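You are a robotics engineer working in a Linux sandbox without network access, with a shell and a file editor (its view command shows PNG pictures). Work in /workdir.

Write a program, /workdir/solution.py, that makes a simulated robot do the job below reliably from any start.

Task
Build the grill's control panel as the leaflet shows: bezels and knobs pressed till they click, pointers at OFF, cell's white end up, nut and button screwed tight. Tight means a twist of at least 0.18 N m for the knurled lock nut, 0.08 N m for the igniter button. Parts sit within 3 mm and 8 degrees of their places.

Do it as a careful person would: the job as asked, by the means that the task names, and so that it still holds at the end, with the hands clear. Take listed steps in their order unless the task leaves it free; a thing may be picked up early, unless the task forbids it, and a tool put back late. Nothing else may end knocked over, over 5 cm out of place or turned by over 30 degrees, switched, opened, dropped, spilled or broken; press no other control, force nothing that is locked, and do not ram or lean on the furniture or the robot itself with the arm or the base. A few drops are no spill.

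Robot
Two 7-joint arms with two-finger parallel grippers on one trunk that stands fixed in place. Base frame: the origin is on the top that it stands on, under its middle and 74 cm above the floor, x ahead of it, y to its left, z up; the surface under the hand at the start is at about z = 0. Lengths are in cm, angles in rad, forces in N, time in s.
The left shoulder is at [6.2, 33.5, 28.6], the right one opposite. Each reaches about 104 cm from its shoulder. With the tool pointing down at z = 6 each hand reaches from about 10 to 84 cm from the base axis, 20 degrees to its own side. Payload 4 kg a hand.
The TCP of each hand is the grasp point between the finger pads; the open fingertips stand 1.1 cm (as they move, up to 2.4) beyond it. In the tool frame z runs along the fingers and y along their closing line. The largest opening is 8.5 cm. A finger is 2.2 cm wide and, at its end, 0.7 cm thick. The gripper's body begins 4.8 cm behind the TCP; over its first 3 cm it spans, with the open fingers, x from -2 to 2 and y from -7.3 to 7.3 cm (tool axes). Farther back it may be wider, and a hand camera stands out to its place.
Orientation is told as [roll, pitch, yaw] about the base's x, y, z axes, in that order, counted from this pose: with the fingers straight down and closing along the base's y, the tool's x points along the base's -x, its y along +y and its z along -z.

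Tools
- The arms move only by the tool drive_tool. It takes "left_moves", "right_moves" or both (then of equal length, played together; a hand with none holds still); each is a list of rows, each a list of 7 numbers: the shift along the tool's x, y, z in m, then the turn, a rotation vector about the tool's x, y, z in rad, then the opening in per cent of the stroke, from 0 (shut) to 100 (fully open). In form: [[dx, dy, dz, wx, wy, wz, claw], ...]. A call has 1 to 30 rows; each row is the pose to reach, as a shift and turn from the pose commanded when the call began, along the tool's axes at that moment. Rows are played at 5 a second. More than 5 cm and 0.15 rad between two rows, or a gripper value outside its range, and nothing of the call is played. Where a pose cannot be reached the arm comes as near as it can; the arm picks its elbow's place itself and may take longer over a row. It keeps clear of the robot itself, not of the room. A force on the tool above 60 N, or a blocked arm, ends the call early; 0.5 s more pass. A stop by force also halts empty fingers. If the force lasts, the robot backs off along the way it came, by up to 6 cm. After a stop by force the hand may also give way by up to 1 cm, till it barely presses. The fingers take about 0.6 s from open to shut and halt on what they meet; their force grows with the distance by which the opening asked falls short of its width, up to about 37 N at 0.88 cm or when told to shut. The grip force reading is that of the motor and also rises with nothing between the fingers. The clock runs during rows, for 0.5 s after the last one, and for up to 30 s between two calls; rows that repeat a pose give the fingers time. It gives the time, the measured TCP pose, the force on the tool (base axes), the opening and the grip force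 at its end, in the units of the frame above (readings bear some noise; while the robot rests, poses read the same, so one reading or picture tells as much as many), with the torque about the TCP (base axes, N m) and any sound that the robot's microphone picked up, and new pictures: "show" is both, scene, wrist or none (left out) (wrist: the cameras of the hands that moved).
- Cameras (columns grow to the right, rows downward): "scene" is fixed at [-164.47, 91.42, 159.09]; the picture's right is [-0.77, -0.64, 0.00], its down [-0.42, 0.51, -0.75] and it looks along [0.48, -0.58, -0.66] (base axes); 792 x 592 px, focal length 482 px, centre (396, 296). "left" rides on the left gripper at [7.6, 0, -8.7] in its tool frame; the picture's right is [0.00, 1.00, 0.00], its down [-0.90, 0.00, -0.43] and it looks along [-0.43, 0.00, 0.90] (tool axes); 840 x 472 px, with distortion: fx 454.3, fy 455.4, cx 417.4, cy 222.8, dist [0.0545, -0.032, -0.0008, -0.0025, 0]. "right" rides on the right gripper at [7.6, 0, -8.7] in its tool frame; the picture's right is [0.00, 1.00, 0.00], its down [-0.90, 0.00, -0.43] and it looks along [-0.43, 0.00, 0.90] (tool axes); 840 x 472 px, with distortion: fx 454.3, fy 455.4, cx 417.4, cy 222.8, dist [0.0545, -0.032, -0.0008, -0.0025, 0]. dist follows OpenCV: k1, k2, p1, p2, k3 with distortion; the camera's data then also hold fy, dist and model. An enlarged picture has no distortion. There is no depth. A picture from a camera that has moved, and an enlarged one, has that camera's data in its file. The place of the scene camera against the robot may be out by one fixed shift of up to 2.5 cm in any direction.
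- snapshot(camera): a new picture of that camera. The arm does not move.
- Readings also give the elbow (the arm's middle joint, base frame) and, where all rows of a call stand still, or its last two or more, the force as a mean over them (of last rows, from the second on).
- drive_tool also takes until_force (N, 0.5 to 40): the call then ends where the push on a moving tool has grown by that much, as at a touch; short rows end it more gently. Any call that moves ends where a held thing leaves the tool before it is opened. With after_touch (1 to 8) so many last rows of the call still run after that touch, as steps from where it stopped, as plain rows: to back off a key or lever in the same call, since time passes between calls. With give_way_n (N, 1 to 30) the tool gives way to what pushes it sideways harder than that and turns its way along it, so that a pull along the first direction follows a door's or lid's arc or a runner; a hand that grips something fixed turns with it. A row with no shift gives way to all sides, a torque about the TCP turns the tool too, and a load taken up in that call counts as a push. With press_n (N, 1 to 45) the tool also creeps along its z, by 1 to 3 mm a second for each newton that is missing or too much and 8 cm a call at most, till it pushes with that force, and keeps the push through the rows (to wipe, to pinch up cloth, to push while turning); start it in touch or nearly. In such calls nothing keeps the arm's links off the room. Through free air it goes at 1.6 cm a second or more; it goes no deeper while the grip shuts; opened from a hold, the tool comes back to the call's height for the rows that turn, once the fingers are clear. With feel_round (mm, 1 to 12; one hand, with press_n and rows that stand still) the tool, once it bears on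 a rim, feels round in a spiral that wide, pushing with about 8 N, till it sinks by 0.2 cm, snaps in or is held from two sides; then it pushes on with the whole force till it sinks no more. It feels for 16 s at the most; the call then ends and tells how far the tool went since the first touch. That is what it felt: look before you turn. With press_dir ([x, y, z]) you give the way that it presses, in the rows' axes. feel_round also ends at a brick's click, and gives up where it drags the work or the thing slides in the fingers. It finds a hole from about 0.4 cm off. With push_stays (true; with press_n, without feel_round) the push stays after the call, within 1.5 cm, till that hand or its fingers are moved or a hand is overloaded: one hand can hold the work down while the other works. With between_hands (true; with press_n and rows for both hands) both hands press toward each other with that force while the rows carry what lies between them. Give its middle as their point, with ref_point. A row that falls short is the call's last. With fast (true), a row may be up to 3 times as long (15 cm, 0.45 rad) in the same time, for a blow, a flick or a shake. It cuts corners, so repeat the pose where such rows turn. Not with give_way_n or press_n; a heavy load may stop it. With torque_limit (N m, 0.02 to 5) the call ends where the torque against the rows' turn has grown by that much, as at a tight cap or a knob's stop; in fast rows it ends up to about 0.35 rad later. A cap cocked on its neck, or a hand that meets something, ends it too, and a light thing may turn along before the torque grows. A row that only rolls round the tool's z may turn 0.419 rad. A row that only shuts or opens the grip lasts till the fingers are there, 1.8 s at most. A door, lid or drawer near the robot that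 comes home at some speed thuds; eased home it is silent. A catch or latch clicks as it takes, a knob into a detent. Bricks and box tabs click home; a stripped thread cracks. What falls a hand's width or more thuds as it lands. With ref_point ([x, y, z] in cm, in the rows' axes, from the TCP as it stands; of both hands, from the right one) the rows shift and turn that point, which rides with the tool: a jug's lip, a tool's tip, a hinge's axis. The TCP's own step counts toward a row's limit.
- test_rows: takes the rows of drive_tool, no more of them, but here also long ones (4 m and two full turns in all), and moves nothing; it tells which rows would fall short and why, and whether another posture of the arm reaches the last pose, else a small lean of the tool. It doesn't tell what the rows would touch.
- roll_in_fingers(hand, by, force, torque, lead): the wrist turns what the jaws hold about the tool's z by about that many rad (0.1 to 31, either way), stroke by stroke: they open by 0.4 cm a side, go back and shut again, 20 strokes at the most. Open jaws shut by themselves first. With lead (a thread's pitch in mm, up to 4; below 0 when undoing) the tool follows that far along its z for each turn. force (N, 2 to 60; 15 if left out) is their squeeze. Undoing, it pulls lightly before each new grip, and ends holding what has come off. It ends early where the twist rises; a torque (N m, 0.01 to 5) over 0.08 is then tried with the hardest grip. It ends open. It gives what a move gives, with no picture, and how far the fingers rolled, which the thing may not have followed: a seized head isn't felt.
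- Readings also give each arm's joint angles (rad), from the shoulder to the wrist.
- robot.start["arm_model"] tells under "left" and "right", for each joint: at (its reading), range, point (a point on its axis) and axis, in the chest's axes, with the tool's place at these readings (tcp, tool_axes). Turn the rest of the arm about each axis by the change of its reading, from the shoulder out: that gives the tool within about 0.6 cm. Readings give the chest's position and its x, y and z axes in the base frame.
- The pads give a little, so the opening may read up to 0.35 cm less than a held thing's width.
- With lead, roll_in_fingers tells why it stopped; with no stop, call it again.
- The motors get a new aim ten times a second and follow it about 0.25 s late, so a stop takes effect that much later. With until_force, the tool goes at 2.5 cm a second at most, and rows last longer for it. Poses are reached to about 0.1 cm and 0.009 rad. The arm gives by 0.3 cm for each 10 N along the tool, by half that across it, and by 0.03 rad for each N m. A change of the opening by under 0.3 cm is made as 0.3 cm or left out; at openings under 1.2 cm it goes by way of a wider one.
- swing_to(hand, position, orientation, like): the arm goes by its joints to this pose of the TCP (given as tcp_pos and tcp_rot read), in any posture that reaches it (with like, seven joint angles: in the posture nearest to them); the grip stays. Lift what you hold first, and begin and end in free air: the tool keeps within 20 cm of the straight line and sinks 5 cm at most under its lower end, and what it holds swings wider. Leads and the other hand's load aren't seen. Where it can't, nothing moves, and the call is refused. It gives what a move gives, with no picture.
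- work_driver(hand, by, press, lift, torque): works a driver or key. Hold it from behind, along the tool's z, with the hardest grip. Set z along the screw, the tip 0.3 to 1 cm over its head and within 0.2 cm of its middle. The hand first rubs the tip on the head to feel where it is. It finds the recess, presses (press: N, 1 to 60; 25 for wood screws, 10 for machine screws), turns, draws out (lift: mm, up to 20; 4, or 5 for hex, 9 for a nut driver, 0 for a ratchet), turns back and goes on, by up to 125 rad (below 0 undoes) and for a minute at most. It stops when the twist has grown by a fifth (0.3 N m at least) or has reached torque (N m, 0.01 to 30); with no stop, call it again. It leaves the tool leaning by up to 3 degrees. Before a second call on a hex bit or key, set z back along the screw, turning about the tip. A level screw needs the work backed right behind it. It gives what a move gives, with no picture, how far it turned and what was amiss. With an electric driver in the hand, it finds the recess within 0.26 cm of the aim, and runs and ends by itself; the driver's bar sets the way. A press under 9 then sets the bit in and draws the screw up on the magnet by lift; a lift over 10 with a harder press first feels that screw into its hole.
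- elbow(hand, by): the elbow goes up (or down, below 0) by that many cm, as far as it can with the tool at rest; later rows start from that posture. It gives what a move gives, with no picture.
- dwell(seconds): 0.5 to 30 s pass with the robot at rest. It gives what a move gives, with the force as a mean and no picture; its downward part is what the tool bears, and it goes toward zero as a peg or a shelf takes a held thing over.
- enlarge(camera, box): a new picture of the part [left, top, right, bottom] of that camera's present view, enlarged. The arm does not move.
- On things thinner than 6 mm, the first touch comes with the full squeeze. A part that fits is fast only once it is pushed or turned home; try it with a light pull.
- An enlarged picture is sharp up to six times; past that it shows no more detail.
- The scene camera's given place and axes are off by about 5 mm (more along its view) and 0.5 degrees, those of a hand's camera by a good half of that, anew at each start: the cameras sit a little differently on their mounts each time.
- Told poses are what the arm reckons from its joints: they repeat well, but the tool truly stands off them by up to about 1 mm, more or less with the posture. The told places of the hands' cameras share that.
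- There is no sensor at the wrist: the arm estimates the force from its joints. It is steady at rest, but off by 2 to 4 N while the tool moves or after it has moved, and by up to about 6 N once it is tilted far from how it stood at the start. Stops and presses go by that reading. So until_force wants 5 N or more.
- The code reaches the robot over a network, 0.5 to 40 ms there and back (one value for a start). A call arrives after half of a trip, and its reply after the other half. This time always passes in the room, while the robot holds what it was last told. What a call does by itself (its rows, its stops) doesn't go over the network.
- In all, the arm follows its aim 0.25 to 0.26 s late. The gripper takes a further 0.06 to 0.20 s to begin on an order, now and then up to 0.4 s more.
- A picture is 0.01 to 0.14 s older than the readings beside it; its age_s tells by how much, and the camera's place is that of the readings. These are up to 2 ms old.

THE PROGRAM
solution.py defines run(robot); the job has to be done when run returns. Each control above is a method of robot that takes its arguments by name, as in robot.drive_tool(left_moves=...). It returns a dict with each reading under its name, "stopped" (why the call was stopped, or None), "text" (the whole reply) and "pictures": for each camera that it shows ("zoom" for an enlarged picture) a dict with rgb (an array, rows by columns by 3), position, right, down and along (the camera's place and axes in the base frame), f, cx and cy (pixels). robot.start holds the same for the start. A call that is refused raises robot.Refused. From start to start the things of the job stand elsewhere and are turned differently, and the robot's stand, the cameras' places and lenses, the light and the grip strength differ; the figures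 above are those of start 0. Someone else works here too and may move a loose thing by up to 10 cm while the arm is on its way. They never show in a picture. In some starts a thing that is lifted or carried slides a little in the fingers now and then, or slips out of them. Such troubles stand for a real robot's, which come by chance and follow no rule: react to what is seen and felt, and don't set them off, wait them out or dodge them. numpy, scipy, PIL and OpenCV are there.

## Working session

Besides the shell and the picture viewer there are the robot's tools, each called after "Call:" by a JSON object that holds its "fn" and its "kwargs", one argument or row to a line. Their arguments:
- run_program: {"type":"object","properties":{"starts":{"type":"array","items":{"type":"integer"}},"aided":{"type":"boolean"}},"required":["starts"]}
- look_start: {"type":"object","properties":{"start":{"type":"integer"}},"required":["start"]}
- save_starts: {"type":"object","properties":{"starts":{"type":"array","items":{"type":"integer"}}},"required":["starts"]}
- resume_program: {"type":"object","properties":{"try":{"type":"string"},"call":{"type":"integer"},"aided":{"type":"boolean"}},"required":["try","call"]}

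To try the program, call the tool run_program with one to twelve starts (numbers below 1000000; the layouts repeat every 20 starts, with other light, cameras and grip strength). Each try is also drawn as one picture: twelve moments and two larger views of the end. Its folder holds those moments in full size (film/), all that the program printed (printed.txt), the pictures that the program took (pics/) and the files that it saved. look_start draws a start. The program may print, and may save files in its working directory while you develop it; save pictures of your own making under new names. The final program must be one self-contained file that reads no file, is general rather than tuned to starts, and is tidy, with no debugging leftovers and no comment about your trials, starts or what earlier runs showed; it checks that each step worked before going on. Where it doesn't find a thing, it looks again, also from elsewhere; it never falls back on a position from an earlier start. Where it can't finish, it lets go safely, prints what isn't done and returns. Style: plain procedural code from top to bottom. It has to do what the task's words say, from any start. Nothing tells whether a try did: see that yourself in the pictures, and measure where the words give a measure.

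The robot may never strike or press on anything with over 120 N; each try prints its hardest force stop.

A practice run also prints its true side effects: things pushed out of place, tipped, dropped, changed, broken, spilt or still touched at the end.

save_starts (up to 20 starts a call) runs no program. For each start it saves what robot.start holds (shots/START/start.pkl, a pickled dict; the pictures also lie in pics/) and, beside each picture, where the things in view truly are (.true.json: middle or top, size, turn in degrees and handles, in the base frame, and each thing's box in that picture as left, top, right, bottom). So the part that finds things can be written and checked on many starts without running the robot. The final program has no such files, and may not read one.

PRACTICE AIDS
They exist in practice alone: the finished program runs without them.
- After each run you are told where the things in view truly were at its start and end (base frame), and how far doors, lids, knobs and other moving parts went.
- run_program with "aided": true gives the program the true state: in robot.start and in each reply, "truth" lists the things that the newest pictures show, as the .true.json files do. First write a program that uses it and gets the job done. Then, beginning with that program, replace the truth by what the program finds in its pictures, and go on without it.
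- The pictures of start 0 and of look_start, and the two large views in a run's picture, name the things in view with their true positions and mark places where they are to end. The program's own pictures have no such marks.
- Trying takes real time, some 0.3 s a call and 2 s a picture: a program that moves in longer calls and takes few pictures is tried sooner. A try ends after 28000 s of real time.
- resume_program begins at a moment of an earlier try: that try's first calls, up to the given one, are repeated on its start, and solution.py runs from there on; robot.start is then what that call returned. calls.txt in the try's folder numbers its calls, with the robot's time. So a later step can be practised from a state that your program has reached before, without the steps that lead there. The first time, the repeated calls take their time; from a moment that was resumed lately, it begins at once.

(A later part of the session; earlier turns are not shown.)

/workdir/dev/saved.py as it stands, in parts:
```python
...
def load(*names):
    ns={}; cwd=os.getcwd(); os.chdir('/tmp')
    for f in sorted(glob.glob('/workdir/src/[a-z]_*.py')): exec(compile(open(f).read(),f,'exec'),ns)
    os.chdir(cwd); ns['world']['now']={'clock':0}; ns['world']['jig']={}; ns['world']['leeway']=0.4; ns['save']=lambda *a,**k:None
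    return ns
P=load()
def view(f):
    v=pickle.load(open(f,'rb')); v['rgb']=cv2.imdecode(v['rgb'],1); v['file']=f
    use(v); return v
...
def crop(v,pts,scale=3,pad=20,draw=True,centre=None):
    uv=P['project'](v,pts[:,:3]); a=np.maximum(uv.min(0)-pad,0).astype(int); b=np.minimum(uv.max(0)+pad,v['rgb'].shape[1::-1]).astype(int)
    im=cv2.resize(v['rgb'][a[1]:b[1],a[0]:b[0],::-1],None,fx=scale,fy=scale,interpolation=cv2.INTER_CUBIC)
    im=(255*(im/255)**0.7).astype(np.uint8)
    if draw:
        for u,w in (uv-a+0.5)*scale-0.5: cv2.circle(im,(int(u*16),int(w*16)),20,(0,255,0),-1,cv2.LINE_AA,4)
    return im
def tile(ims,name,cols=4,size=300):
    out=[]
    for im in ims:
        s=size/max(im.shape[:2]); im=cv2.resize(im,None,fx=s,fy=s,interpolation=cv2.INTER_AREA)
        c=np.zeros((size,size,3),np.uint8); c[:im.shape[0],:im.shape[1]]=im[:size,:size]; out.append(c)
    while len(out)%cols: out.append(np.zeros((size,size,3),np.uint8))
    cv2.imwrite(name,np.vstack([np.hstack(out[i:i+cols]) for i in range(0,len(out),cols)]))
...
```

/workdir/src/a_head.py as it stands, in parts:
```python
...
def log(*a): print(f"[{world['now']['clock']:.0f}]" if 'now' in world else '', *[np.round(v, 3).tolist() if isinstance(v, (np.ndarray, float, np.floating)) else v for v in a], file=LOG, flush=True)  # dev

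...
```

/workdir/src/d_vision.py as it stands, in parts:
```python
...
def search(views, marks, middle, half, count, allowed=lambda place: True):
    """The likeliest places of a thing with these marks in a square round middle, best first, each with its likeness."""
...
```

View /tmp/b93.png

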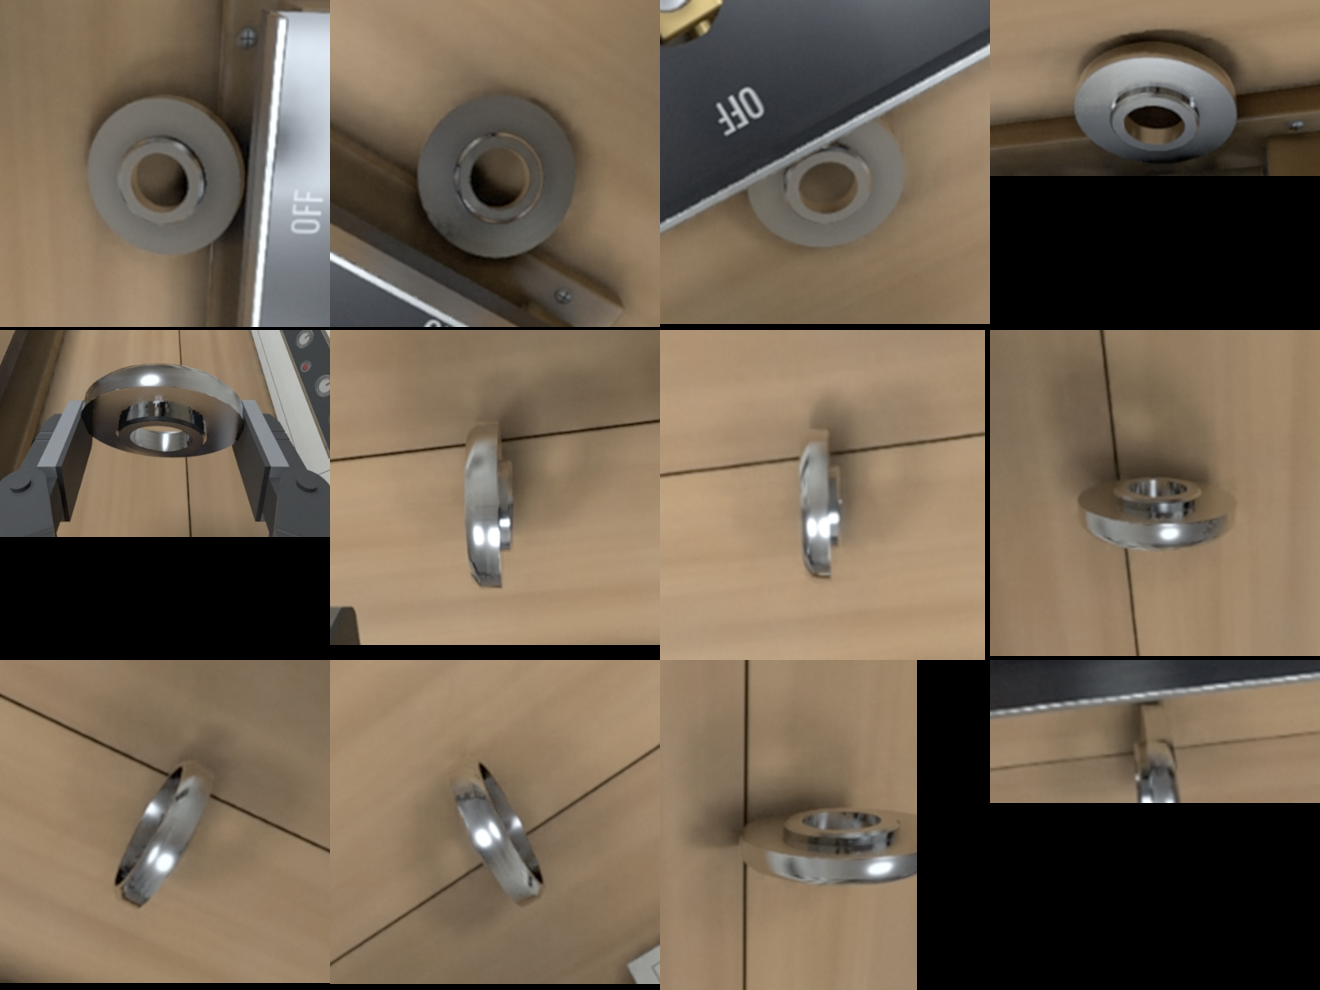

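```bash
cd /workdir && sed -n '/^def fit_fallen/,/^def stereo/p' src/d_vision.py; sed -n '/^def visible_edges/,/^def fit_place/p' src/d_vision.py; grep -n "fallen? " runs/038_start93/log.txt | sed -n '/bezel/p' | cut -c1-140 | head -24
```

```text
def fit_fallen(views, kind, place):
    """A score and the frame for a part that rests on this place in any way, if it is there."""
    def rated(fit):
        share, where = fit
        share -= FACE_DOWN * (kind == 'bezel' and where[2, 2] < 0)
        colour = np.mean([rightly_coloured(view, SHAPES[kind], points, where) for view in views])
        return share * (0.2 + 0.8 * colour) * ramp(out_of(where, points)[:, 2].min(), -1.0, -0.3), where

    points, fits = filling(SHAPES[kind]), []
    middle, spins = points.mean(0), np.arange(4 if 'faces' in PARTS[kind] else 1) * TAU / 4
    for tilt, spin, yaw in itertools.product(np.array(RESTING.get(kind, range(9))) * TAU / 16, spins, np.arange(14) * TAU / 14):
        if not spin or math.sin(tilt) > 0.8:
            axes = turned(yaw, tilt) @ turned(spin)
            pivot = frame(place[:3] + [0, 0, 0.15 - ((points - middle) @ axes[2]).min()], np.eye(3))
            where = pivot @ frame(-axes @ middle, axes)
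            fits.append(fit_edges(views, [visible_edges(view, kind, where) for view in views], where, pivot,
                                  3 * trials(0.4, 0.4, 0.2, 0, 0, 0.05 * (len(spins) > 1)), (2, 2, 2, 0.2, 0.2, 0.5), 3))
    fits = sorted(fits, key=lambda fit: -fit[0])[:40]
    for count in (12, 4):
        fits = [fit_shape(views, kind, where, where @ frame(middle, np.eye(3)), 2 * trials(0.1, 0.1, 0.1, 0.05, 0.05, 0.05),
                          (2, 2, 2, 0.5, 0.5, 0.5)) for _, where in sorted(map(rated, fits), key=lambda fit: -fit[0])[:count]]
    return max(map(rated, fits), key=lambda fit: fit[0])


def stereo_points(view, others):
def visible_edges(view, kind, where, without=None):
    """The edges of a thing in the frame `where` that neither it, the fingers nor the built things hide."""
    eye, tip = camera(view)[0], fingertip(view['opening'])
    edges = edges_of(SHAPES[kind], into(where, eye))
    points = out_of(where, edges[:, :3])
    rays = (eye - points) / np.linalg.norm(eye - points, axis=1, keepdims=True)
    way = points[:, None] + (0.06 + 0.03 * np.arange(50) ** 1.45)[:, None] * rays[:, None]
    fingers = [solid('dark', tip - 9, tip, (1.15, 2.0), at=(0, side * (view['opening'] / 2 + 1.97), 0)) for side in (-1, 1)]
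    hiders = [(SHAPES[kind], where), (fingers, tool_frame(view['tool']))]
    hiders += [(SHAPES[thing['kind']], place_frame(thing['place'])) for thing in world['things']
               if thing['built'] and thing is not without and thing['kind'] != kind]
    clear = shown(view, project(view, points)) | (np.abs(into(hiders[1][1], points)[:, 1]) < view['opening'] / 2 + 0.1)
    clear &= (np.abs(project(view, points) - [420, 236]) < [415, 231]).all(1)
    for shape, at in hiders:
        clear[clear] = ~material(shape, into(at, way[clear])).any(1)
    return edges[clear]


def trials(*halves):
    """A lattice of changes (shift, turn) with these half widths."""
    steps = (0.1, 0.1, 0.1, 0.05, 0.05, 0.05)
    axes = [np.arange(-round(half / step), round(half / step) + 1) * step for half, step in zip(halves, steps)]
    return np.stack(np.meshgrid(*axes, indexing='ij'), -1).reshape(-1, 6)


def fit_edges(views, outlines, where, pivot, changes, doubt, coarse=1):
    """Lays an outline on each view, starting with the best of these changes about the pivot.

    Gives the share of the edges that the views then bear out, and the thing's frame."""
    def changed(changes):
        return pivot @ frame(changes[..., :3], Rotation.from_rotvec(changes[..., 3:]).as_matrix()) @ np.linalg.inv(pivot) @ where

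    def pixels(changes, along=0.0):
        return np.concatenate([project(view, out_of(changed(changes), edges[:, :3] + along * edges[:, 3:])) + [0, k * len(view['rgb'])]
                               for k, (view, edges) in enumerate(zip(views, outlines))], -2)

    def normals(change):
        along = pixels(change, 0.01) - pixels(change)
        return along[:, ::-1] * [-1, 1] / (np.linalg.norm(along, axis=1, keepdims=True) + 1e-9)

    if sum(map(len, outlines)) < 12:
        return 0.0, where
    image, middle = np.vstack([softened(view) for view in views]), out_of(where, np.vstack(outlines)[:, :3]).mean(0)
    scale = np.mean([view['f'] / np.linalg.norm(middle - view['position']) for view in views])
    aside, scores = max(1.2, 0.05 * coarse * scale) * normals(np.zeros(6)), []
    for some in np.array_split(changes, len(changes) // 400 + 1):
        at = pixels(some)
        slope = np.linalg.norm(sample(image, at + aside) - sample(image, at - aside), axis=-1)
        scores += list((slope / (slope + 0.08)).mean(1))
    change, stiffness = changes[np.argmax(scores)].copy(), np.diag((0.15 / (np.array(doubt) + 1e-4)) ** 2)
    for reach in (0.13 * coarse ** 0.5, 0.1 * coarse ** 0.25, 0.07):
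        across = normals(change)
        hits, sharp = edge_hits(image, pixels(change), across, max(1.5, reach * scale))
        for _ in range(3):
            miss, *nudged = ((pixels(change + 1e-4 * np.eye(7, 6, -1)) - hits) * across).sum(-1) / scale
            slopes = (np.array(nudged) - miss) / 1e-4
            weight = sharp / (1 + (miss / (0.5 * reach)) ** 2) ** 2
            change -= np.linalg.solve(slopes * weight @ slopes.T + stiffness, slopes @ (weight * miss) + stiffness @ change)
    return float((sharp * (np.abs(miss) < max(0.05, 1 / scale))).mean()), changed(change)


def fit_shape(views, kind, where, pivot, changes, doubt, without=None):
    """Fits a thing's visible edges, and once more with those that show where it was found."""
    for starts in (changes, np.zeros((1, 6))):
        share, found = fit_edges(views, [visible_edges(view, kind, where, without) for view in views], where, pivot, starts, doubt)
        where, pivot = found, found @ np.linalg.inv(where) @ pivot
    return share, where


def pointer_turn(view, where):
    """How far a knob's pointer stands from the x axis of this frame, or None if it does not show."""
    def along(image, turns, sides):
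        strips = joined(*[stroke((0.55, y, 3.2), (1.7, y, 3.2), 12) for y in sides])
        values = sample(image, project(view, out_of(where, spread(strips, np.outer(turns, [0, 0, 0, 1])))))
        return values.reshape(len(turns), len(sides), 12, -1)

    turns, sides, redness = np.arange(-180, 180) * TAU / 360, np.linspace(-0.4, 0.4, 41), hues(view['rgb']) @ np.float32([1.3, 0.3, 0])
    contrast = along(redness, turns, (-0.1, 0, 0.1)).mean((1, 2, 3)) - along(redness, turns, (-0.27, 0.27)).mean((1, 2, 3))
    view['pointer'] = contrast.max()  # dev
    if contrast.max() < 0.08:
        return None
    # The pointer's own line is surer than its bearing from the knob's middle.
    turn = turns[contrast.argmax()]
    rgb = along(cv2.GaussianBlur(view['rgb'].astype(np.float32), (0, 0), 0.7), [turn], sides)[0]
    profile = rgb / rgb[np.abs(sides) > 0.3].mean((0, 1)) @ [1, -0.6, -0.4]
    weights = ramp(profile / np.maximum(profile.max(0), 0.02), 0.35, 0.65) + 1e-6
    slope = np.polyfit([0, *np.linspace(0.55, 1.7, 12)], [0, *sides @ weights / weights.sum(0)], 1, w=[0.8] + [1] * 12)[0]
    return wrap(turn + slope)


def place_of(where):
    return np.array([*where[:3, 3], math.atan2(where[1, 0], where[0, 0])])


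def fit_place(view, kind, place, half, without=None):
167:[1406]    fallen? bezel [37.683, -13.698, 0.0] 0.416 [38.219, -14.013, 1.939] tilt 2.873 [18, 18, 18]
168:[1406]    fallen? bezel [34.992, -14.266, 0.0] 0.255 [33.528, -15.023, 1.707] tilt 0.527 [18, 18, 18]
169:[1406]    fallen? bezel [39.5, -11.02, 0.0] 0.091 [37.712, -12.569, 0.563] tilt 0.369 [18, 18, 18]
189:[1627]    fallen? bezel [46.4, -13.91, 0.0] 0.148 [46.701, -15.068, 1.642] tilt 0.555 [18, 18, 18]
190:[1672]    fallen? bezel [64.9, -18.21, 0.0] 0.02 [63.345, -16.297, 1.041] tilt 0.317 [18, 18, 27]
191:[1672]    fallen? bezel [67.75, -17.31, 0.0] 0.026 [68.671, -15.789, -0.02] tilt 0.242 [18, 27, 37]
192:[1730]    fallen? bezel [21.7, -14.21, 0.0] 0.024 [22.701, -13.549, 0.263] tilt 0.202 [18, 18, 18]
193:[1730]    fallen? bezel [24.579, -14.331, 0.0] 0.173 [26.458, -14.741, 0.328] tilt 0.382 [18, 18, 18]
194:[1730]    fallen? bezel [21.177, -10.654, 0.0] 0.023 [22.296, -9.906, 1.261] tilt 0.366 [18, 18, 18]
195:[1794]    fallen? bezel [53.85, 5.79, 0.0] 0.088 [55.11, 6.52, 1.134] tilt 0.626 [18, 18, 18]
196:[1794]    fallen? bezel [56.7, 3.99, 0.0] 0.15 [57.776, 4.945, 0.291] tilt 0.408 [18, 18, 18]
197:[1794]    fallen? bezel [56.703, 6.684, 0.0] 0.155 [57.215, 6.043, 0.722] tilt 0.405 [18, 18, 18]
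198:[1794]    fallen? bezel [70.662, -19.156, 0.0] 0.037 [72.13, -17.911, 1.271] tilt 0.72 [18, 27, 37]
199:[1794]    fallen? bezel [73.322, -18.944, 0.0] 0.036 [72.695, -17.598, 0.546] tilt 0.424 [18, 27, 37]
200:[1794]    fallen? bezel [67.842, -18.276, 0.0] 0.021 [68.327, -16.621, 1.439] tilt 0.192 [18, 27, 37]
201:[1865]    fallen? bezel [21.2, -4.21, 0.0] 0.021 [22.254, -4.442, 1.454] tilt 0.577 [18, 18, 18]
202:[1865]    fallen? bezel [24.2, -3.61, 0.0] 0.156 [26.533, -4.349, 0.695] tilt 0.428 [18, 18, 18]
203:[1865]    fallen? bezel [24.2, -6.61, 0.0] 0.126 [26.438, -6.336, 0.997] tilt 0.479 [18, 18, 18]
204:[1931]    fallen? bezel [21.7, 0.74, 0.0] 0.028 [22.683, 1.567, 0.199] tilt 0.204 [18, 18, 18]
205:[1931]    fallen? bezel [24.551, 3.207, 0.0] 0.189 [26.513, 4.304, 0.221] tilt 0.315 [18, 18, 18]
206:[1931]    fallen? bezel [24.553, -1.664, 0.0] 0.163 [26.501, -3.045, 0.421] tilt 0.292 [18, 18, 18]
207:[1931]    fallen? bezel [20.8, -17.51, 0.0] 0.025 [22.571, -16.798, 0.524] tilt 0.195 [18, 18, 18]
208:[1931]    fallen? bezel [20.2, -7.06, 0.0] 0.077 [21.492, -5.905, 0.066] tilt 0.339 [18, 18, 18]
209:[1999]    fallen? bezel [35.529, -17.767, 0.0] 0.156 [33.762, -18.574, 1.414] tilt 0.434 [18, 18, 18]
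```

```bash
cd /workdir && sed -n '1,/choose module/p' runs/038_start92/log.txt | grep -v "fallen? \|   test\|^\[[0-9]*\] found [a-eg-z]" | cut -c1-170 | head -130
```

```text
[49] jig [(0.94, [22.02, 3.98, 0.0, 0.0]), (0.58, [38.05, -14.35, 0.0, 3.03])]
[94] calibrated left 28 median miss 0.013 [-0.078, -0.108, 0.509] [-1.824, -0.781, 0.092] [22.09, 3.997, 0.0, 0.001]
[145] calibrated right 23 median miss 0.018 [-0.411, -0.319, -0.079] [0.017, 4.964, 1.174] [22.103, 4.034, 0.0, -0.003]
[155] wall 69 posts 3140
[191] choose valve (2.9, 18.5) right at [12.109, 4.484, 0.0, 3.159] yaw 3.159 pitch 0 w 2.2 cost 10.048  end [25.05, 22.526, 6.027, 6.281, 0.0]
[196]   sight valve [12.08, 4.581, -0.0, -3.107] [0.988, 0.547] 
[204]   grip 2.2 46.2 [-0.08, -0.041, -0.077, 0.002, -0.003] [0.7, -0.9, 1.1]
[215]   held [0.201, -0.046, 0.006] -0.0 0.0 [0.754, 0.781]
[222]   lowered [-0.022, -0.012, 0.024, 0.001, 0.003] [-0.7, -0.4, 1.8]
[225]   seated valve 0.617 [-0.051, 0.026, -0.0, -0.001] 
[242] choose valve (2.9, 8.5) left at [11.709, 24.972, 0.0, 5.245] yaw 8.386 pitch -0.5 w 2.2 cost 7.103 relay end [45.501, 34.501, 4.251, 3.927, -0.5]
[246]   sight valve [11.828, 24.916, 0.0, -1.057] [0.981, 0.693] 
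[255]   grip 2.2 46.4 [-0.026, -0.049, 0.039, -0.003, 0.01] [-1.0, 1.0, -1.0]
[261]   held [-0.052, 0.019, -0.005] 0.0 -0.0 [0.739, 0.667]
[268]   put down [0.023, 0.055, 0.048, 0.001, 0.004]
[270] choose valve (2.9, 8.5) left at [44.979, 33.979, 0.0, 7.071] yaw 10.212 pitch 0 w 2.2 cost 0.0  end [24.978, 12.501, 6.027, 3.143, 0.0]
[272]   sight valve [44.984, 34.011, 0.0, 0.794] [0.986, 0.585] 
[281]   grip 2.2 46.2 [0.076, 0.009, -0.067, 0.004, 0.005] [1.4, 0.0, 0.2]
[285]   held [0.021, 0.036, -0.003] -0.0 -0.0 [0.763, 0.769]
[293]   lowered [0.003, -0.008, 0.003, -0.0, 0.0] [0.0, 1.1, -0.2]
[295]   seated valve 0.643 [-0.003, 0.001, 0.0, -0.001] 
[302] choose valve (2.9, -8.5) left at [23.289, 43.883, 0.0, 4.272] yaw 2.618 pitch -0.3 w 0.75 cost 7.9 relay end [45.223, 33.614, 7.322, 2.094, -0.3]
[306]   sight valve [23.313, 43.792, 0.0, -2.029] [0.988, 0.548] 
[315]   grip 0.65 45.0 [0.055, 0.058, -0.012, -0.001, 0.002] [-0.9, 1.2, -0.9]
[319]   STOP left stopped in row 10 (left hand): the held thing left the tool; the commanded pose is now the [45.25, 33.58, 16.23, 2.095, -0.305] [45.223, 33.614, 16.322,
[319]   DROPPED valve [45.25, 33.58, 16.23, 2.095, -0.305]
[322]   truth []
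[886] choose valve (2.9, -8.5) left at [16.7, 41.797, 0.0, 2.825] yaw 2.825 pitch -0.5 w 2.2 cost 6.807 relay end [44.817, 33.316, 4.251, 1.309, -0.5]
[892]   sight valve [17.145, 41.793, 0.0, 2.865] [0.981, 0.84] 
[900]   grip 2.2 45.7 [0.053, -0.009, -0.001, -0.004, -0.006] [-0.3, -1.2, -1.9]
[903]   STOP left stopped in row 4 (left hand): the held thing left the tool; the commanded pose is now the  [25.65, 40.83, 13.22, 2.562, -0.498] [44.817, 33.316, 13.251,
[903]   DROPPED valve [25.65, 40.83, 13.22, 2.562, -0.498]
[906]   truth []
[970] found fallen valve 0.638 [35.993, 35.796, 2.578] []
[1008] choose valve (2.9, -8.5) left at [38.282, 35.138, -4.257, -0.279] yaw 2.863 pitch -0.6 w 2.2 cost -44.005 relay end [43.814, 32.814, 3.11, 3.927, 0.985]
[1013]   sight fallen 0.669 [-0.015, 0.011, 0.011] []
[1021]   grip 2.2 45.6 [0.046, -0.026, 0.017, -0.005, -0.002] [0.2, 0.7, -2.6]
[1027]    posture left [43.75, 32.83, 12.1, 3.921, 0.981] [1.529, 1.089, 1.201, 2.473, -0.093, -0.042, -1.401]
[1027]   held [-0.021, -0.001, -0.002] 0.0 -0.002 [0.674, 0.663]
[1033]   put down [0.076, -0.017, 0.005, -0.001, -0.0]
[1039] swing refused left [43.0, 16.0, 32.0, 3.467, 0.0] it found no way there; nothing moved
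[1045] choose valve (2.9, -8.5) left at [45.009, 34.009, 0.0, 3.923] yaw 3.923 pitch 0 w 2.2 cost 0.01  end [25.002, -4.499, 6.027, 0.001, 0.0]
[1048]   sight valve [45.034, 33.978, 0.0, -2.364] [0.986, 0.617] 
[1057]   grip 2.2 45.1 [0.036, 0.062, 0.073, -0.007, 0.002] [0.2, -3.1, 0.3]
[1069]   held [0.141, 0.01, 0.003] -0.0 -0.0 [0.895, 0.874]
[1076]   lowered [-0.034, -0.041, 0.017, 0.004, -0.002] [-1.2, -2.9, 1.4]
[1078]   seated valve 0.74 [0.044, -0.041, -0.0, 0.008] 
[1825]    posture left [9.18, 56.01, 18.0, 2.485, 0.003] [-0.412, -0.028, 1.04, 2.347, 0.024, 0.806, 2.091]
[1839]    posture left [9.18, 55.95, 17.98, 4.574, 0.0] [-0.398, -0.028, 1.051, 2.347, 0.028, 0.806, -0.003]
[1853]    posture left [9.16, 55.92, 17.98, 6.671, -0.002] [-0.405, -0.028, 1.044, 2.347, 0.028, 0.808, -2.101]
[2821] found fallen valve 0.33 [47.978, 20.514, 1.901] []
[2864] choose valve (2.9, -18.5) left at [49.612, 18.658, -2.659, -1.308] yaw 1.833 pitch 0.75 w 0.75 cost -13.348 relay end [46.759, 31.167, 5.682, 1.833, 1.15]
[2869]   sight fallen 0.463 [-0.225, -0.068, 0.002] []
[2874]   grip 0.76 45.6 [0.042, 0.022, -0.019, -0.002, 0.0] [5.0, -1.6, 1.7]
[2878]   held [0.046, -0.001, 0.111] 0.0 -0.044 [0.348, 0.652]
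[2885]   put down [-0.016, -0.053, -0.195, -0.006, 0.0]
[2899] choose valve (2.9, -18.5) left at [46.0, 34.0, 0.0, 3.618] yaw 3.618 pitch 0 w 2.2 cost 6.968  end [25.016, -14.499, 6.027, 0.001, 0.0]
[2902]   sight valve None [0.949, 0.276] False
[2906]   truth []
[3072] found fallen valve 0.49 [45.285, 31.55, 1.024] []
[3113] choose valve (2.9, -18.5) left at [47.073, 29.554, -4.4, -1.305] yaw 1.837 pitch -0.15 w 0.75 cost -32.462 relay end [47.959, 48.071, 6.563, 2.094, 1.15]
[3117]   sight fallen 0.551 [-0.039, 0.117, -0.079] []
[3125]   grip 0.65 44.6 [-0.01, -0.046, 0.005, -0.001, 0.002] [0.0, -0.3, 0.4]
[3130]   held [0.221, 0.015, 0.047] 0.0 -0.001 [0.438, 0.732]
[3137]   put down [0.003, 0.056, -0.031, 0.007, 0.0]
[3149] choose valve (2.9, -18.5) left at [48.035, 47.94, 0.0, 3.635] yaw 3.635 pitch 0 w 2.2 cost 6.968  end [25.016, -14.499, 6.027, 0.001, 0.0]
[3154]   sight valve [47.869, 48.026, 0.0, -2.593] [0.988, 0.579] 
[3162]   grip 2.2 46.1 [0.091, -0.026, -0.087, 0.001, 0.0] [-1.1, -1.2, -0.4]
[3174]   held [0.173, 0.017, 0.549] -0.066 0.0 [0.441, 0.836]
[3174]   SLID
[3185]   held [0.178, -0.006, 0.463] -0.057 0.0 [0.667, 0.857]
[3192]   put down [0.034, 0.06, -0.089, 0.0, 0.001]
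[3194] choose valve (2.9, -18.5) left at [47.815, 47.992, 0.0, 3.691] yaw 3.691 pitch 0 w 2.2 cost 9.968  end [25.016, -14.499, 6.027, 0.001, 0.0]
[3195]   sight valve [47.834, 48.037, 0.0, -2.588] [0.986, 0.585] 
[3204]   grip 2.2 45.3 [-0.064, 0.043, -0.047, -0.002, -0.007] [0.6, 0.1, 0.8]
[3211]   STOP left stopped in row 24 (left hand): the held thing left the tool; the commanded pose is now the [34.59, 5.77, 13.02, 1.04, -0.002] [34.396, 5.891, 12.98, 1.
[3211]   DROPPED valve [34.59, 5.77, 13.02, 1.04, -0.002]
[3214]   truth []
[3310] found fallen valve 0.416 [31.527, -3.61, 1.858] []
[3346] choose valve (2.9, -18.5) right at [32.595, -1.223, -4.346, 1.588] yaw 4.73 pitch -0.5 w 0.75 cost -23.469 relay end [44.748, -32.748, 6.217, 2.356, 1.132]
[3351]   sight fallen 0.358 [0.193, -0.259, -0.018] []
[3355]   STOP right stopped in row 11 (right hand): the force on the tool changed by as much as was asked; the [32.46, -0.37, 3.84, 4.786, -0.499] [32.416, -0.773, 3.018,
[3355]   NO GRIP [0.044, 0.403, 0.822, -0.0, 0.001] 
[3372] choose valve (2.9, -18.5) left at [32.47, -1.494, -4.311, 1.645] yaw 1.645 pitch 0.75 w 0.75 cost -14.701 relay end [36.0, 30.848, 7.098, 1.571, -0.65]
[3378]   sight fallen 0.381 [-0.023, 0.092, -0.012] []
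[3382]   STOP left stopped in row 10 (left hand): the force on the tool changed by as much as was asked; the  [32.31, 0.33, 3.73, 1.635, 0.752] [32.4, -0.374, 2.866, 1.64
[3382]   NO GRIP [-0.09, 0.704, 0.864, -0.005, 0.002] 
[3387]   truth []
[3495] found fallen valve 0.566 [31.556, -3.586, 2.244] []
[3495] choose valve (2.9, -18.5) left at [32.638, -1.198, -3.926, 1.558] yaw 4.7 pitch -0.5 w 0.75 cost -23.481 relay end [36.0, 29.273, 6.329, 4.712, 1.067]
[3528]   sight fallen 0.589 [0.029, 0.063, 0.06] []
[3537]   grip 0.76 45.4 [0.009, 0.002, -0.091, 0.005, 0.001] [4.6, -0.5, 5.6]
[3543]   held [0.248, -0.037, 0.231] -0.04 0.0 [0.424, 0.614]
[3549]   put down [-0.017, 0.041, 0.155, 0.001, 0.005]
[3560] choose valve (2.9, -18.5) left at [36.0, 30.847, 0.0, 3.66] yaw 3.66 pitch 0 w 2.2 cost 6.968  end [25.016, -14.499, 6.027, 0.001, 0.0]
[3564]   sight valve [35.936, 30.923, 0.0, -3.13] [0.985, 0.574] 
[3564] choose valve (2.9, -18.5) left at [35.936, 30.923, 0.0, -3.13] yaw -3.13 pitch 0 w 2.2 cost 11.968  end [25.016, -14.499, 6.027, 0.001, 0.0]
[3567]   sight valve [35.927, 30.944, 0.0, -3.14] [0.99, 0.595] 
[3573]   grip 2.2 45.9 [0.023, -0.034, 0.043, -0.0, 0.0] [0.6, -1.9, 0.8]
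[3584]   DROPPED valve [25.07, -14.41, 11.42, -0.002, 0.0]
[3585]   STOP left stopped in row 1 (left hand): the held thing left the tool; the commanded pose is now the  [25.08, -14.39, 12.12, -0.002, 0.0] [25.07, -14.41, 26.0, -0
[3586]   truth []
[3696] found fallen valve 0.408 [26.232, -14.468, 5.22] []
[3740] choose valve (2.9, -18.5) right at [25.012, -14.496, 2.009, 0.0] yaw 2.618 pitch 0 w 0.75 cost -30.442 relay end [45.92, -34.023, 7.108, 1.833, -0.001]
[3744]   sight fallen 0.523 [-0.021, -0.029, -0.003] []
[3751]   grip 0.8 45.7 [-0.024, -0.011, 0.024, 0.009, 0.0] [-1.1, 1.1, -1.0]
[3756]   held [0.087, 0.065, 0.004] 0.0 -0.001 [0.508, 0.541]
[3759]   STOP right stopped in row 4 (right hand): the held thing left the tool; the commanded pose is now the [46.01, -33.99, 11.99, 1.829, -0.011] [45.971, -33.962, 8.1
[3759]   put down [0.039, -0.028, 4.877, 0.0, -0.004]
[3759]   DROPPED valve [46.01, -33.99, 11.99, 1.829, -0.011]
[3762]   truth []
[3857] found fallen valve 0.408 [40.694, -26.122, 1.036] []
[3857] choose valve (2.9, -18.5) right at [38.941, -24.09, -4.4, 1.819] yaw 4.96 pitch -0.5 w 0.75 cost -27.361 relay end [54.385, -36.933, 6.33, 3.665, 1.067]
[3890]   sight fallen 0.484 [0.025, 0.082, 0.032] []
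[3898]   grip 0.65 45.3 [-0.006, 0.025, 0.081, -0.002, -0.001] [-2.6, -0.4, 2.9]
[3905]   held [-0.008, 0.009, -0.183] -0.018 -0.0 [0.532, 0.673]
[3912]   put down [-0.035, -0.022, 1.069, -0.006, -0.001]
[3915]   held [-0.441, 0.009, -0.045] -0.047 -0.0 [0.273, 0.635]
[3921]   put down [-0.064, -0.027, 0.617, -0.002, -0.005]
[3936] choose valve (2.9, -18.5) right at [50.0, -27.0, 0.0, 6.031] yaw 9.173 pitch 0 w 2.2 cost 6.596  end [24.956, -14.473, 6.027, 3.139, 0.0]
[3938]   sight valve [49.913, -26.887, 0.0, -0.294] [0.95, 0.5] 
[3947]   grip 2.2 45.6 [-0.063, 0.047, -0.027, 0.003, 0.002] [-1.9, -0.4, 1.5]
[3952]   held [0.042, 0.005, -0.004] -0.0 -0.001 [0.735, 0.716]
[3959]   lowered [0.019, -0.002, -0.006, -0.006, 0.0] [-2.5, -0.9, 1.1]
[3961]   seated valve 0.614 [0.001, -0.022, 0.0, -0.011] 
[3968] choose module (0, 0) right at [10.674, 13.8, 0.0, 0.8] yaw 5.512 pitch 0 w 2.8 cost 2.161  end [22.103, 4.034, 6.237, 4.71, 0.0]
```

```bash
cd /workdir && grep "fallen? valve" runs/038_start92/log.txt | awk '{t=$1; gsub(/[\[\]]/,"",t); if (t+0<2830) print}' | awk '{x=$4; y=$5; gsub(/[\[,]/,"",x); gsub(/,/,"",y); if (x>40 && x<56 && y>14 && y<30) print}' | cut -c1-130; grep -c "fallen? valve" runs/038_start92/log.txt;  cat > /tmp/v14.py <<'E'
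import sys; sys.path.insert(0,'/workdir/dev')
from saved import *
fs=sorted(glob.glob('runs/038_start92/v*.pkl')); k=[i for i,f in enumerate(fs) if 'sight_fallen' in f][1]
c=np.array([48,20.5,1.9]); L=[]
for f in fs[:k+1]:
    v=view(f)
    uv=P['project'](v,c[None])
    if P['shown'](v,uv).all() and int(os.path.basename(f)[1:4])>12: L.append((np.linalg.norm(v['position']-c),f))
L=sorted(L)[:9]+[l for l in L if 'again' in l[1]][:3]
ims=[crop(view(f),P['ring'](6,0)[:,:3]+c,draw=False) for _,f in L]; print([(round(d),os.path.basename(f)) for d,f in L])
tile(ims,'/tmp/b92.png',4,330)
E
python3 /tmp/v14.py
```

```text
[412]    fallen? valve [47.516, 22.085, 3.0] 0.135 [48.893, 21.717, 4.652] tilt 1.958 [21, 21, 21]
[412]    fallen? valve [47.884, 21.772, 1.4] 0.265 [47.821, 23.801, 1.819] tilt 1.318 [21, 21, 21]
[412]    fallen? valve [49.0, 18.53, 0.0] 0.12 [50.263, 17.232, 4.716] tilt 1.985 [21, 21, 21]
[412]    fallen? valve [47.975, 21.995, 0.0] 0.264 [47.823, 23.803, 1.823] tilt 1.321 [21, 21, 21]
[1202]    fallen? valve [47.875, 21.792, 1.4] 0.244 [47.958, 23.832, 1.705] tilt 1.364 [19, 19, 19]
[1202]    fallen? valve [49.209, 23.211, 1.4] 0.156 [49.953, 21.691, 7.179] tilt 3.015 [19, 19, 19]
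[1556]    fallen? valve [47.229, 22.147, 3.0] 0.24 [47.503, 23.906, 3.857] tilt 1.66 [19, 19, 19]
[1556]    fallen? valve [48.122, 22.035, 0.0] 0.24 [48.025, 23.645, 1.2] tilt 1.21 [19, 19, 19]
[1556]    fallen? valve [49.1, 18.63, 0.0] 0.119 [50.209, 20.666, 4.464] tilt 2.125 [19, 19, 19]
[1781]    fallen? valve [47.5, 22.33, 3.0] 0.136 [50.481, 22.157, 3.637] tilt 1.562 [21, 21, 21]
[1853]    fallen? valve [47.821, 21.846, 1.4] 0.273 [47.761, 23.897, 1.961] tilt 1.425 [21, 21, 21]
[1853]    fallen? valve [47.925, 21.741, 0.0] 0.285 [48.035, 23.687, 1.3] tilt 1.226 [21, 21, 21]
[2212]    fallen? valve [47.15, 20.53, 3.0] 0.216 [47.513, 23.905, 4.03] tilt 1.635 [21, 21, 21]
[2512]    fallen? valve [47.77, 22.213, 3.0] 0.211 [47.388, 23.948, 4.322] tilt 1.717 [21, 21, 21]
[2512]    fallen? valve [48.97, 23.413, 3.0] 0.126 [45.672, 21.828, 3.628] tilt 1.711 [21, 21, 21]
[2821]    fallen? valve [48.23, 22.038, 0.0] 0.33 [48.199, 23.913, 1.619] tilt 1.332 [21, 21, 21]
[2821]    fallen? valve [47.2, 20.53, 3.0] 0.123 [46.131, 21.005, 4.102] tilt 1.648 [21, 21, 21]
[2821]    fallen? valve [49.3, 18.73, 0.0] 0.128 [50.375, 16.979, 3.339] tilt 1.486 [21, 21, 21]
112
[(21, 'v183_sight_fallen.pkl'), (27, 'v080_close_valve.pkl'), (27, 'v081_close_valve.pkl'), (28, 'v082_close_valve.pkl'), (29, 'v168_close_valve.pkl'), (29, 'v022_close_valve.pkl'), (29, 'v122_close_valve.pkl'), (29, 'v121_close_valve.pkl'), (29, 'v021_close_valve.pkl'), (59, 'v013_again_valve.pkl'), (56, 'v014_again_valve.pkl'), (49, 'v015_again_valve.pkl')]
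```

View /tmp/b92.png

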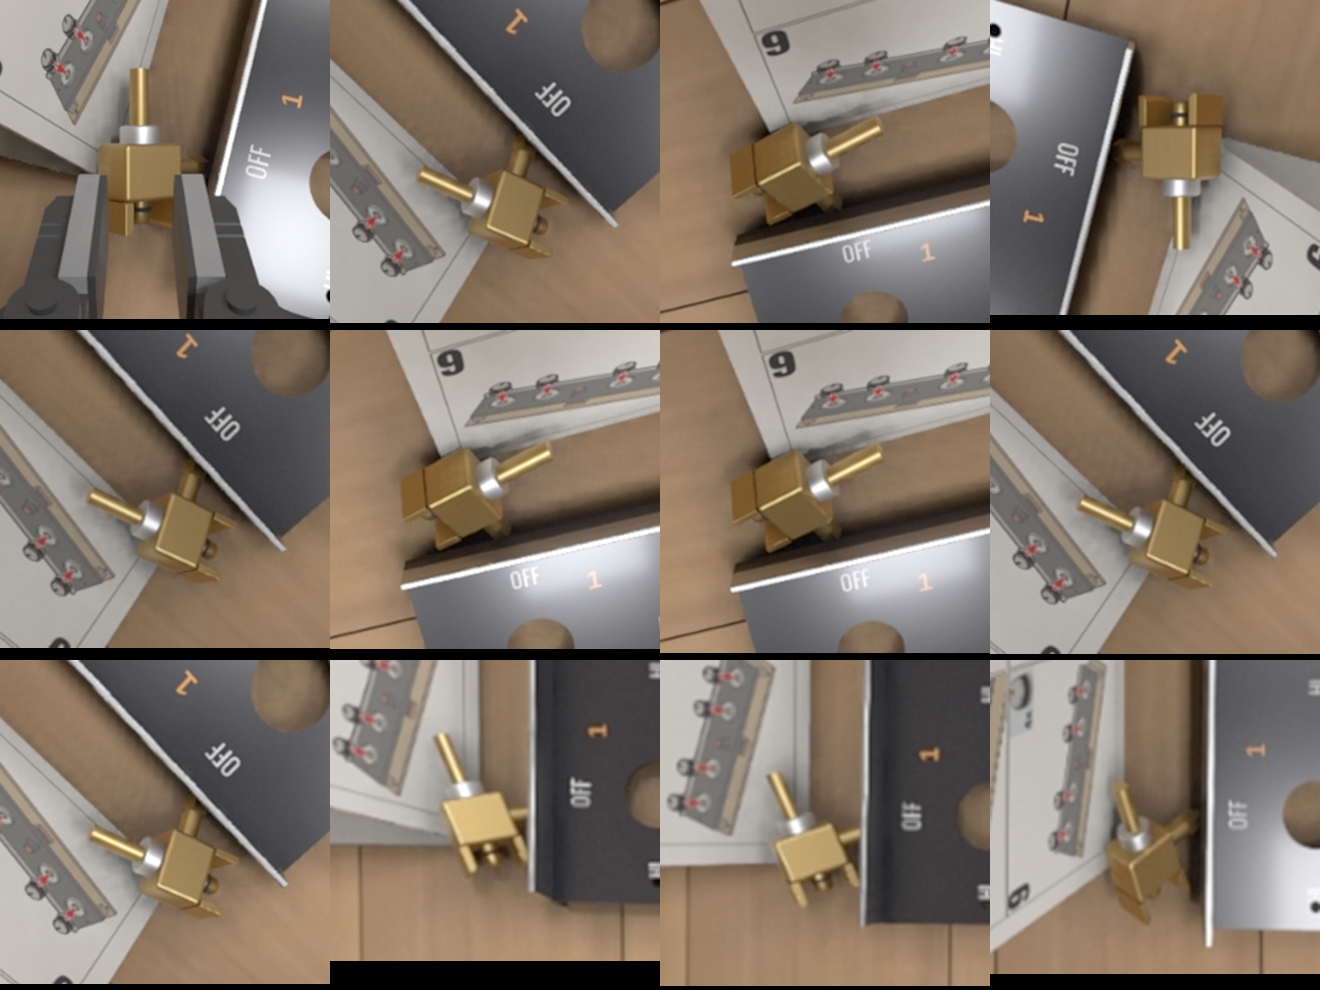

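```bash
cd /workdir && ls dev; sed -n 1,60p dev/t_fallen*.py 2>/dev/null | head -70; grep -n "def rightly_coloured" -A14 src/d_vision.py; ls runs/*/v*_close_*.pkl | wc -l; df -h . | tail -1
```

```text
base.py
check.py
data.py
data2.py
ed.py
exp_drop.py
exp_lay.py
fallen.py
fit_try.py
fitdims.py
inject.py
inject2.py
lg.sh
mech.py
motion.py
odd.sh
part.sh
rec.sh
resume.py
saved.py
shares.py
sheet.py
show.py
solids.py
sv.py
t_again.py
t_built.py
t_cover.py
t_fallen.py
t_false.py
t_held.py
t_lean.py
t_list.py
t_maps.py
t_noplan.py
t_show.py
t_sight.py
t_stock.py
t_survey.py
vision.py
import sys,time; sys.path.insert(0,'/workdir/dev')
from fallen import *
rng=np.random.default_rng(0); ims=[]
sel=[int(a) for a in sys.argv[3:]]; mode=sys.argv[2]
for i,c in enumerate(cases()):
    if sel and i not in sel: continue
    vs,t=setup(c); kind=c['kind']
    if len(vs)<3: continue
    d=view(c['dropped'])
    vs={'close':vs[-2:],'far':[vs[0],d],'mix':[vs[0],d,vs[-1]]}[mode]
    vs=[v for v in vs if P['shown'](v,P['project'](v,P['spread'](P['ring'](2,0,6),[*t['centre'],0]))).all()]
    if len(vs)<2: continue
    t0=time.time(); col,r=P['FALLEN'][kind][:2]; found=[]
    z=t['centre'][2]; sup=min((0,1.4,3,6.3),key=lambda s:abs(z-{'nut':.5,'bezel':.7,'cell':.8}.get(kind,1.4)-s-(1.8 if t['tilt']<20 and kind=='valve' else 0)))
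    sp=P['search'](vs,([(col,P['ring'](r,1.1),1)],[]),[*t['centre'][:2],sup],3,3)
    if not sp: print(i,kind,'no patch'); continue
    like,spot=min(sp,key=lambda s:math.dist(s[1][:2],t['centre'][:2]))
    share,where=P['fit_fallen'](vs,kind,spot)
    mid=P['out_of'](where,np.array([[{'valve':1.2}.get(kind,0),0,P['HEIGHT'][kind]/2]]))[0]
    tilt=round(math.degrees(math.acos(np.clip(where[2,2],-1,1)))); err=mid-t['centre']
    base=np.linalg.norm(vs[0]['position']-vs[1]['position'])
    print(i,kind,f'base {base:.0f} like {like:.2f} sup {sup} score {share:.2f} err',np.round(err,1),'tilt',tilt,round(t['tilt']),f'{time.time()-t0:.0f}s','BAD' if np.abs(err).max()>0.45 or (abs(tilt-t['tilt'])>15 and kind!='nut') else '',flush=True)
    for v in vs[-1:]:
        e=P['visible_edges'](v,kind,where)
        if len(e): im=crop(v,P['out_of'](where,e[:,:3]),2,25); cv2.putText(im,str(i),(2,24),0,.9,(255,255,0),2); ims.append(im)
tile(ims,sys.argv[1],5,290)
274:def rightly_coloured(view, shape, points, where):
275-    """How far the pieces of a shape, filled by these points, show their own colours."""
276-    eye = into(where, camera(view)[0])
277-    rays = (eye - points) / np.linalg.norm(eye - points, axis=1, keepdims=True)
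278-    passed = material(shape, points[:, None] + np.linspace(7, 0, 36)[:, None] * rays[:, None])
279-    pieces, pixels = passed[np.arange(len(points)), (passed > 0).argmax(1)], project(view, out_of(where, points))
280-    return np.mean([sample(colours(view)[shape[piece - 1][0]], pixels[pieces == piece]).mean() / 255 for piece in set(pieces)])
281-
282-
283-def fit_fallen(views, kind, place):
284-    """A score and the frame for a part that rests on this place in any way, if it is there."""
285-    def rated(fit):
286-        share, where = fit
287-        share -= FACE_DOWN * (kind == 'bezel' and where[2, 2] < 0)
288-        colour = np.mean([rightly_coloured(view, SHAPES[kind], points, where) for view in views])
1095
/dev/vda        252G   15G   67G  19% /
```

```bash
cd /workdir && cat > dev/t_groups.py <<'E'
"""t_groups.py OUT [kinds] [part k n]: scores of fit_fallen on saved close views"""
import sys,re,time,json; sys.path.insert(0,'/workdir/dev')
from saved import *
def groups():
    if os.path.exists('/tmp/groups.pkl'): return pickle.load(open('/tmp/groups.pkl','rb'))
    out=[]
    for run in sorted(glob.glob('/workdir/runs/02[7-9]*')+glob.glob('/workdir/runs/0[3-9]*')):
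        if not os.path.exists(run+'/log.txt'): continue
        L=open(run+'/log.txt').read().splitlines()
        tried=[(m.group(1),np.array(json.loads(m.group(2))),float(m.group(3))) for m in (re.search(r'fallen\? (\w+) (\[.*?\]) (\S+)',l) for l in L) if m]
        true=[(m.group(1),np.array(json.loads(m.group(2)))) for i,m in enumerate(re.search(r'found fallen (\w+) \S+ (\[.*?\])',l) for l in L) if m and any('sight fallen 0.' in l and float(l.split()[3])>0.3 for l in L[i:i+5])]
        if '038_start93' in run: true.append(('bezel',np.array([46.3,-14.2,2.8])))
        if '035_start89' in run: true.append(('cell',np.array([53.3,-8.5,0.7])))
        G=[]
        for f in sorted(glob.glob(run+'/v*_close_*.pkl')):
            v=pickle.load(open(f,'rb'))
            if 'spot' not in v: continue
            if G and np.allclose(G[-1]['spot'],v['spot']): G[-1]['files'].append(f)
            else: G.append(dict(spot=v['spot'],kind=v['kind'],files=[f]))
        seen=[]
        for g in G:
            c=[t for t in tried if t[0]==g['kind'] and math.dist(t[1][:2],g['spot'][:2])<3.5]
            if not c or len(g['files'])<2: continue
            _,g['at'],g['old']=max(c,key=lambda t:t[2]); g['true']=any(k==g['kind'] and math.dist(p[:2],g['spot'][:2])<4 for k,p in true)
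            if (g['true'] or g['old']>0.2) and sum(math.dist(s[:2],g['at'][:2])<3 for s in seen)<(2 if g['true'] else 1): out.append(g); seen.append(g['at'])
    pickle.dump(out,open('/tmp/groups.pkl','wb')); return out
def setup(g):
    vs=[view(f) for f in g['files']]; P['world']['things']=vs[0]['things']; return vs
if __name__=='__main__':
    G=groups(); res={}; kinds=sys.argv[2].split(',') if len(sys.argv)>2 and sys.argv[2]!='all' else None
    k,n=(int(a) for a in sys.argv[3:5]) if len(sys.argv)>3 else (0,1)
    for i,g in list(enumerate(G))[k::n]:
        if kinds and g['kind'] not in kinds: continue
        vs=setup(g); t=time.time(); s,w=P['fit_fallen'](vs,g['kind'],np.array([*g['at'],0]))
        res[i]=(s,w,time.time()-t); pickle.dump(res,open(f'/tmp/fit_{sys.argv[1]}_{k}.pkl','wb'))
E
cat > dev/t_cmp.py <<'E'
import sys,glob,pickle,math,numpy as np
G=pickle.load(open('/tmp/groups.pkl','rb')); R=[{i:v for f in glob.glob(f'/tmp/fit_{n}_?.pkl') for i,v in pickle.load(open(f,'rb')).items()} for n in sys.argv[1:]]
for kind in ('valve','module','nut','cell','button','bezel','knob'):
    for true in (True,False):
        I=[i for i in R[-1] if G[i]['kind']==kind and G[i]['true']==true and all(i in r for r in R)]; I.sort(key=lambda i:R[0][i][0])
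        if I: print(kind,true,' '.join(f'{i}:'+'/'.join(f'{r[i][0]*100:.0f}' for r in R) for i in I),'| t',[round(np.mean([r[i][2] for i in I]),1) for r in R])
E
python3 -c "
import sys; sys.path.insert(0,'dev')
from t_groups import *
import collections; print(collections.Counter((g['kind'],g['true']) for g in groups()))"
export OMP_NUM_THREADS=1; (python3 dev/t_groups.py old all 0 2 & python3 dev/t_groups.py old all 1 2; wait); python3 dev/t_cmp.py old
```

```text
Counter({('valve', True): 59, ('module', True): 26, ('cell', True): 17, ('valve', False): 15, ('bezel', True): 11, ('bezel', False): 10, ('module', False): 7, ('knob', True): 2})
Still running in the background as job /tmp/bash_jobs.1000/e6b273f83999 (pid 17179).
```

```bash
cd /workdir; python3 dev/t_cmp.py old; top -bn1 | head -12
```

```text
valve True 23:16 124:21 128:21 132:31 8:35 43:35 44:37 119:37 40:37 131:37 30:38 16:38 100:38 89:38 55:39 28:39 101:39 25:39 10:39 50:39 66:40 52:40 56:40 46:41 99:41 47:41 34:41 59:41 5:41 0:41 130:42 17:42 24:42 6:42 69:43 70:44 49:44 51:46 1:46 9:46 33:47 68:49 29:50 37:53 38:54 85:54 67:55 36:56 107:57 13:57 35:57 127:58 84:58 108:60 | t [np.float64(26.4)]
valve False 19:16 7:17 3:20 45:33 20:36 65:41 125:42 18:43 126:43 2:44 129:45 22:46 21:47 39:47 4:49 | t [np.float64(24.5)]
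module True 79:25 54:31 83:34 72:35 27:38 26:44 15:48 112:57 62:57 31:60 61:63 14:63 12:64 64:65 48:65 82:66 57:66 73:66 41:67 42:67 32:68 58:69 63:69 11:70 75:70 53:73 | t [np.float64(25.5)]
module False 81:19 76:19 77:20 74:23 78:28 60:32 80:34 | t [np.float64(26.5)]
cell True 122:57 86:58 88:61 118:63 87:65 115:65 111:67 110:67 71:68 117:69 123:70 104:70 116:72 121:72 103:73 102:74 105:74 | t [np.float64(7.4)]
bezel True 113:43 120:49 106:55 92:57 91:58 95:59 94:61 | t [np.float64(8.4)]
bezel False 96:11 98:21 97:25 90:26 93:27 | t [np.float64(5.8)]
knob True 114:39 109:43 | t [np.float64(14.0)]
top - 05:59:28 up 1 day, 16:06,  0 users,  load average: 3.97, 3.76, 3.18
Tasks: 83 total, 3 running, 80 sleep, 0 d-sleep, 0 stopped, 0 zombie
%Cpu(s):100.0 us,  0.0 sy,  0.0 ni,  0.0 id,  0.0 wa,  0.0 hi,  0.0 si,  0.0 st 
MiB Mem :   3984.7 total,   3089.8 free,    636.4 used,    533.4 buff/cache     
MiB Swap:      0.0 total,      0.0 free,      0.0 used.   3348.4 avail Mem 

  PID USER      PR  NI    VIRT    RES    SHR S  %CPU  %MEM     TIME+ COMMAND
17187 agent     20   0  558280 168572  52776 R  99.3   4.1  24:11.97 python3.13
17188 agent     20   0  564212 174480  52792 R  99.3   4.3  24:12.37 python3.13
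    1 root      10 -10   67264  14584  10136 S   0.0   0.4   7:55.39 process_a+
    2 root      20   0       0      0      0 S   0.0   0.0   0:00.02 kthreadd
    3 root      20   0       0      0      0 S   0.0   0.0   0:00.00 pool_work+
```

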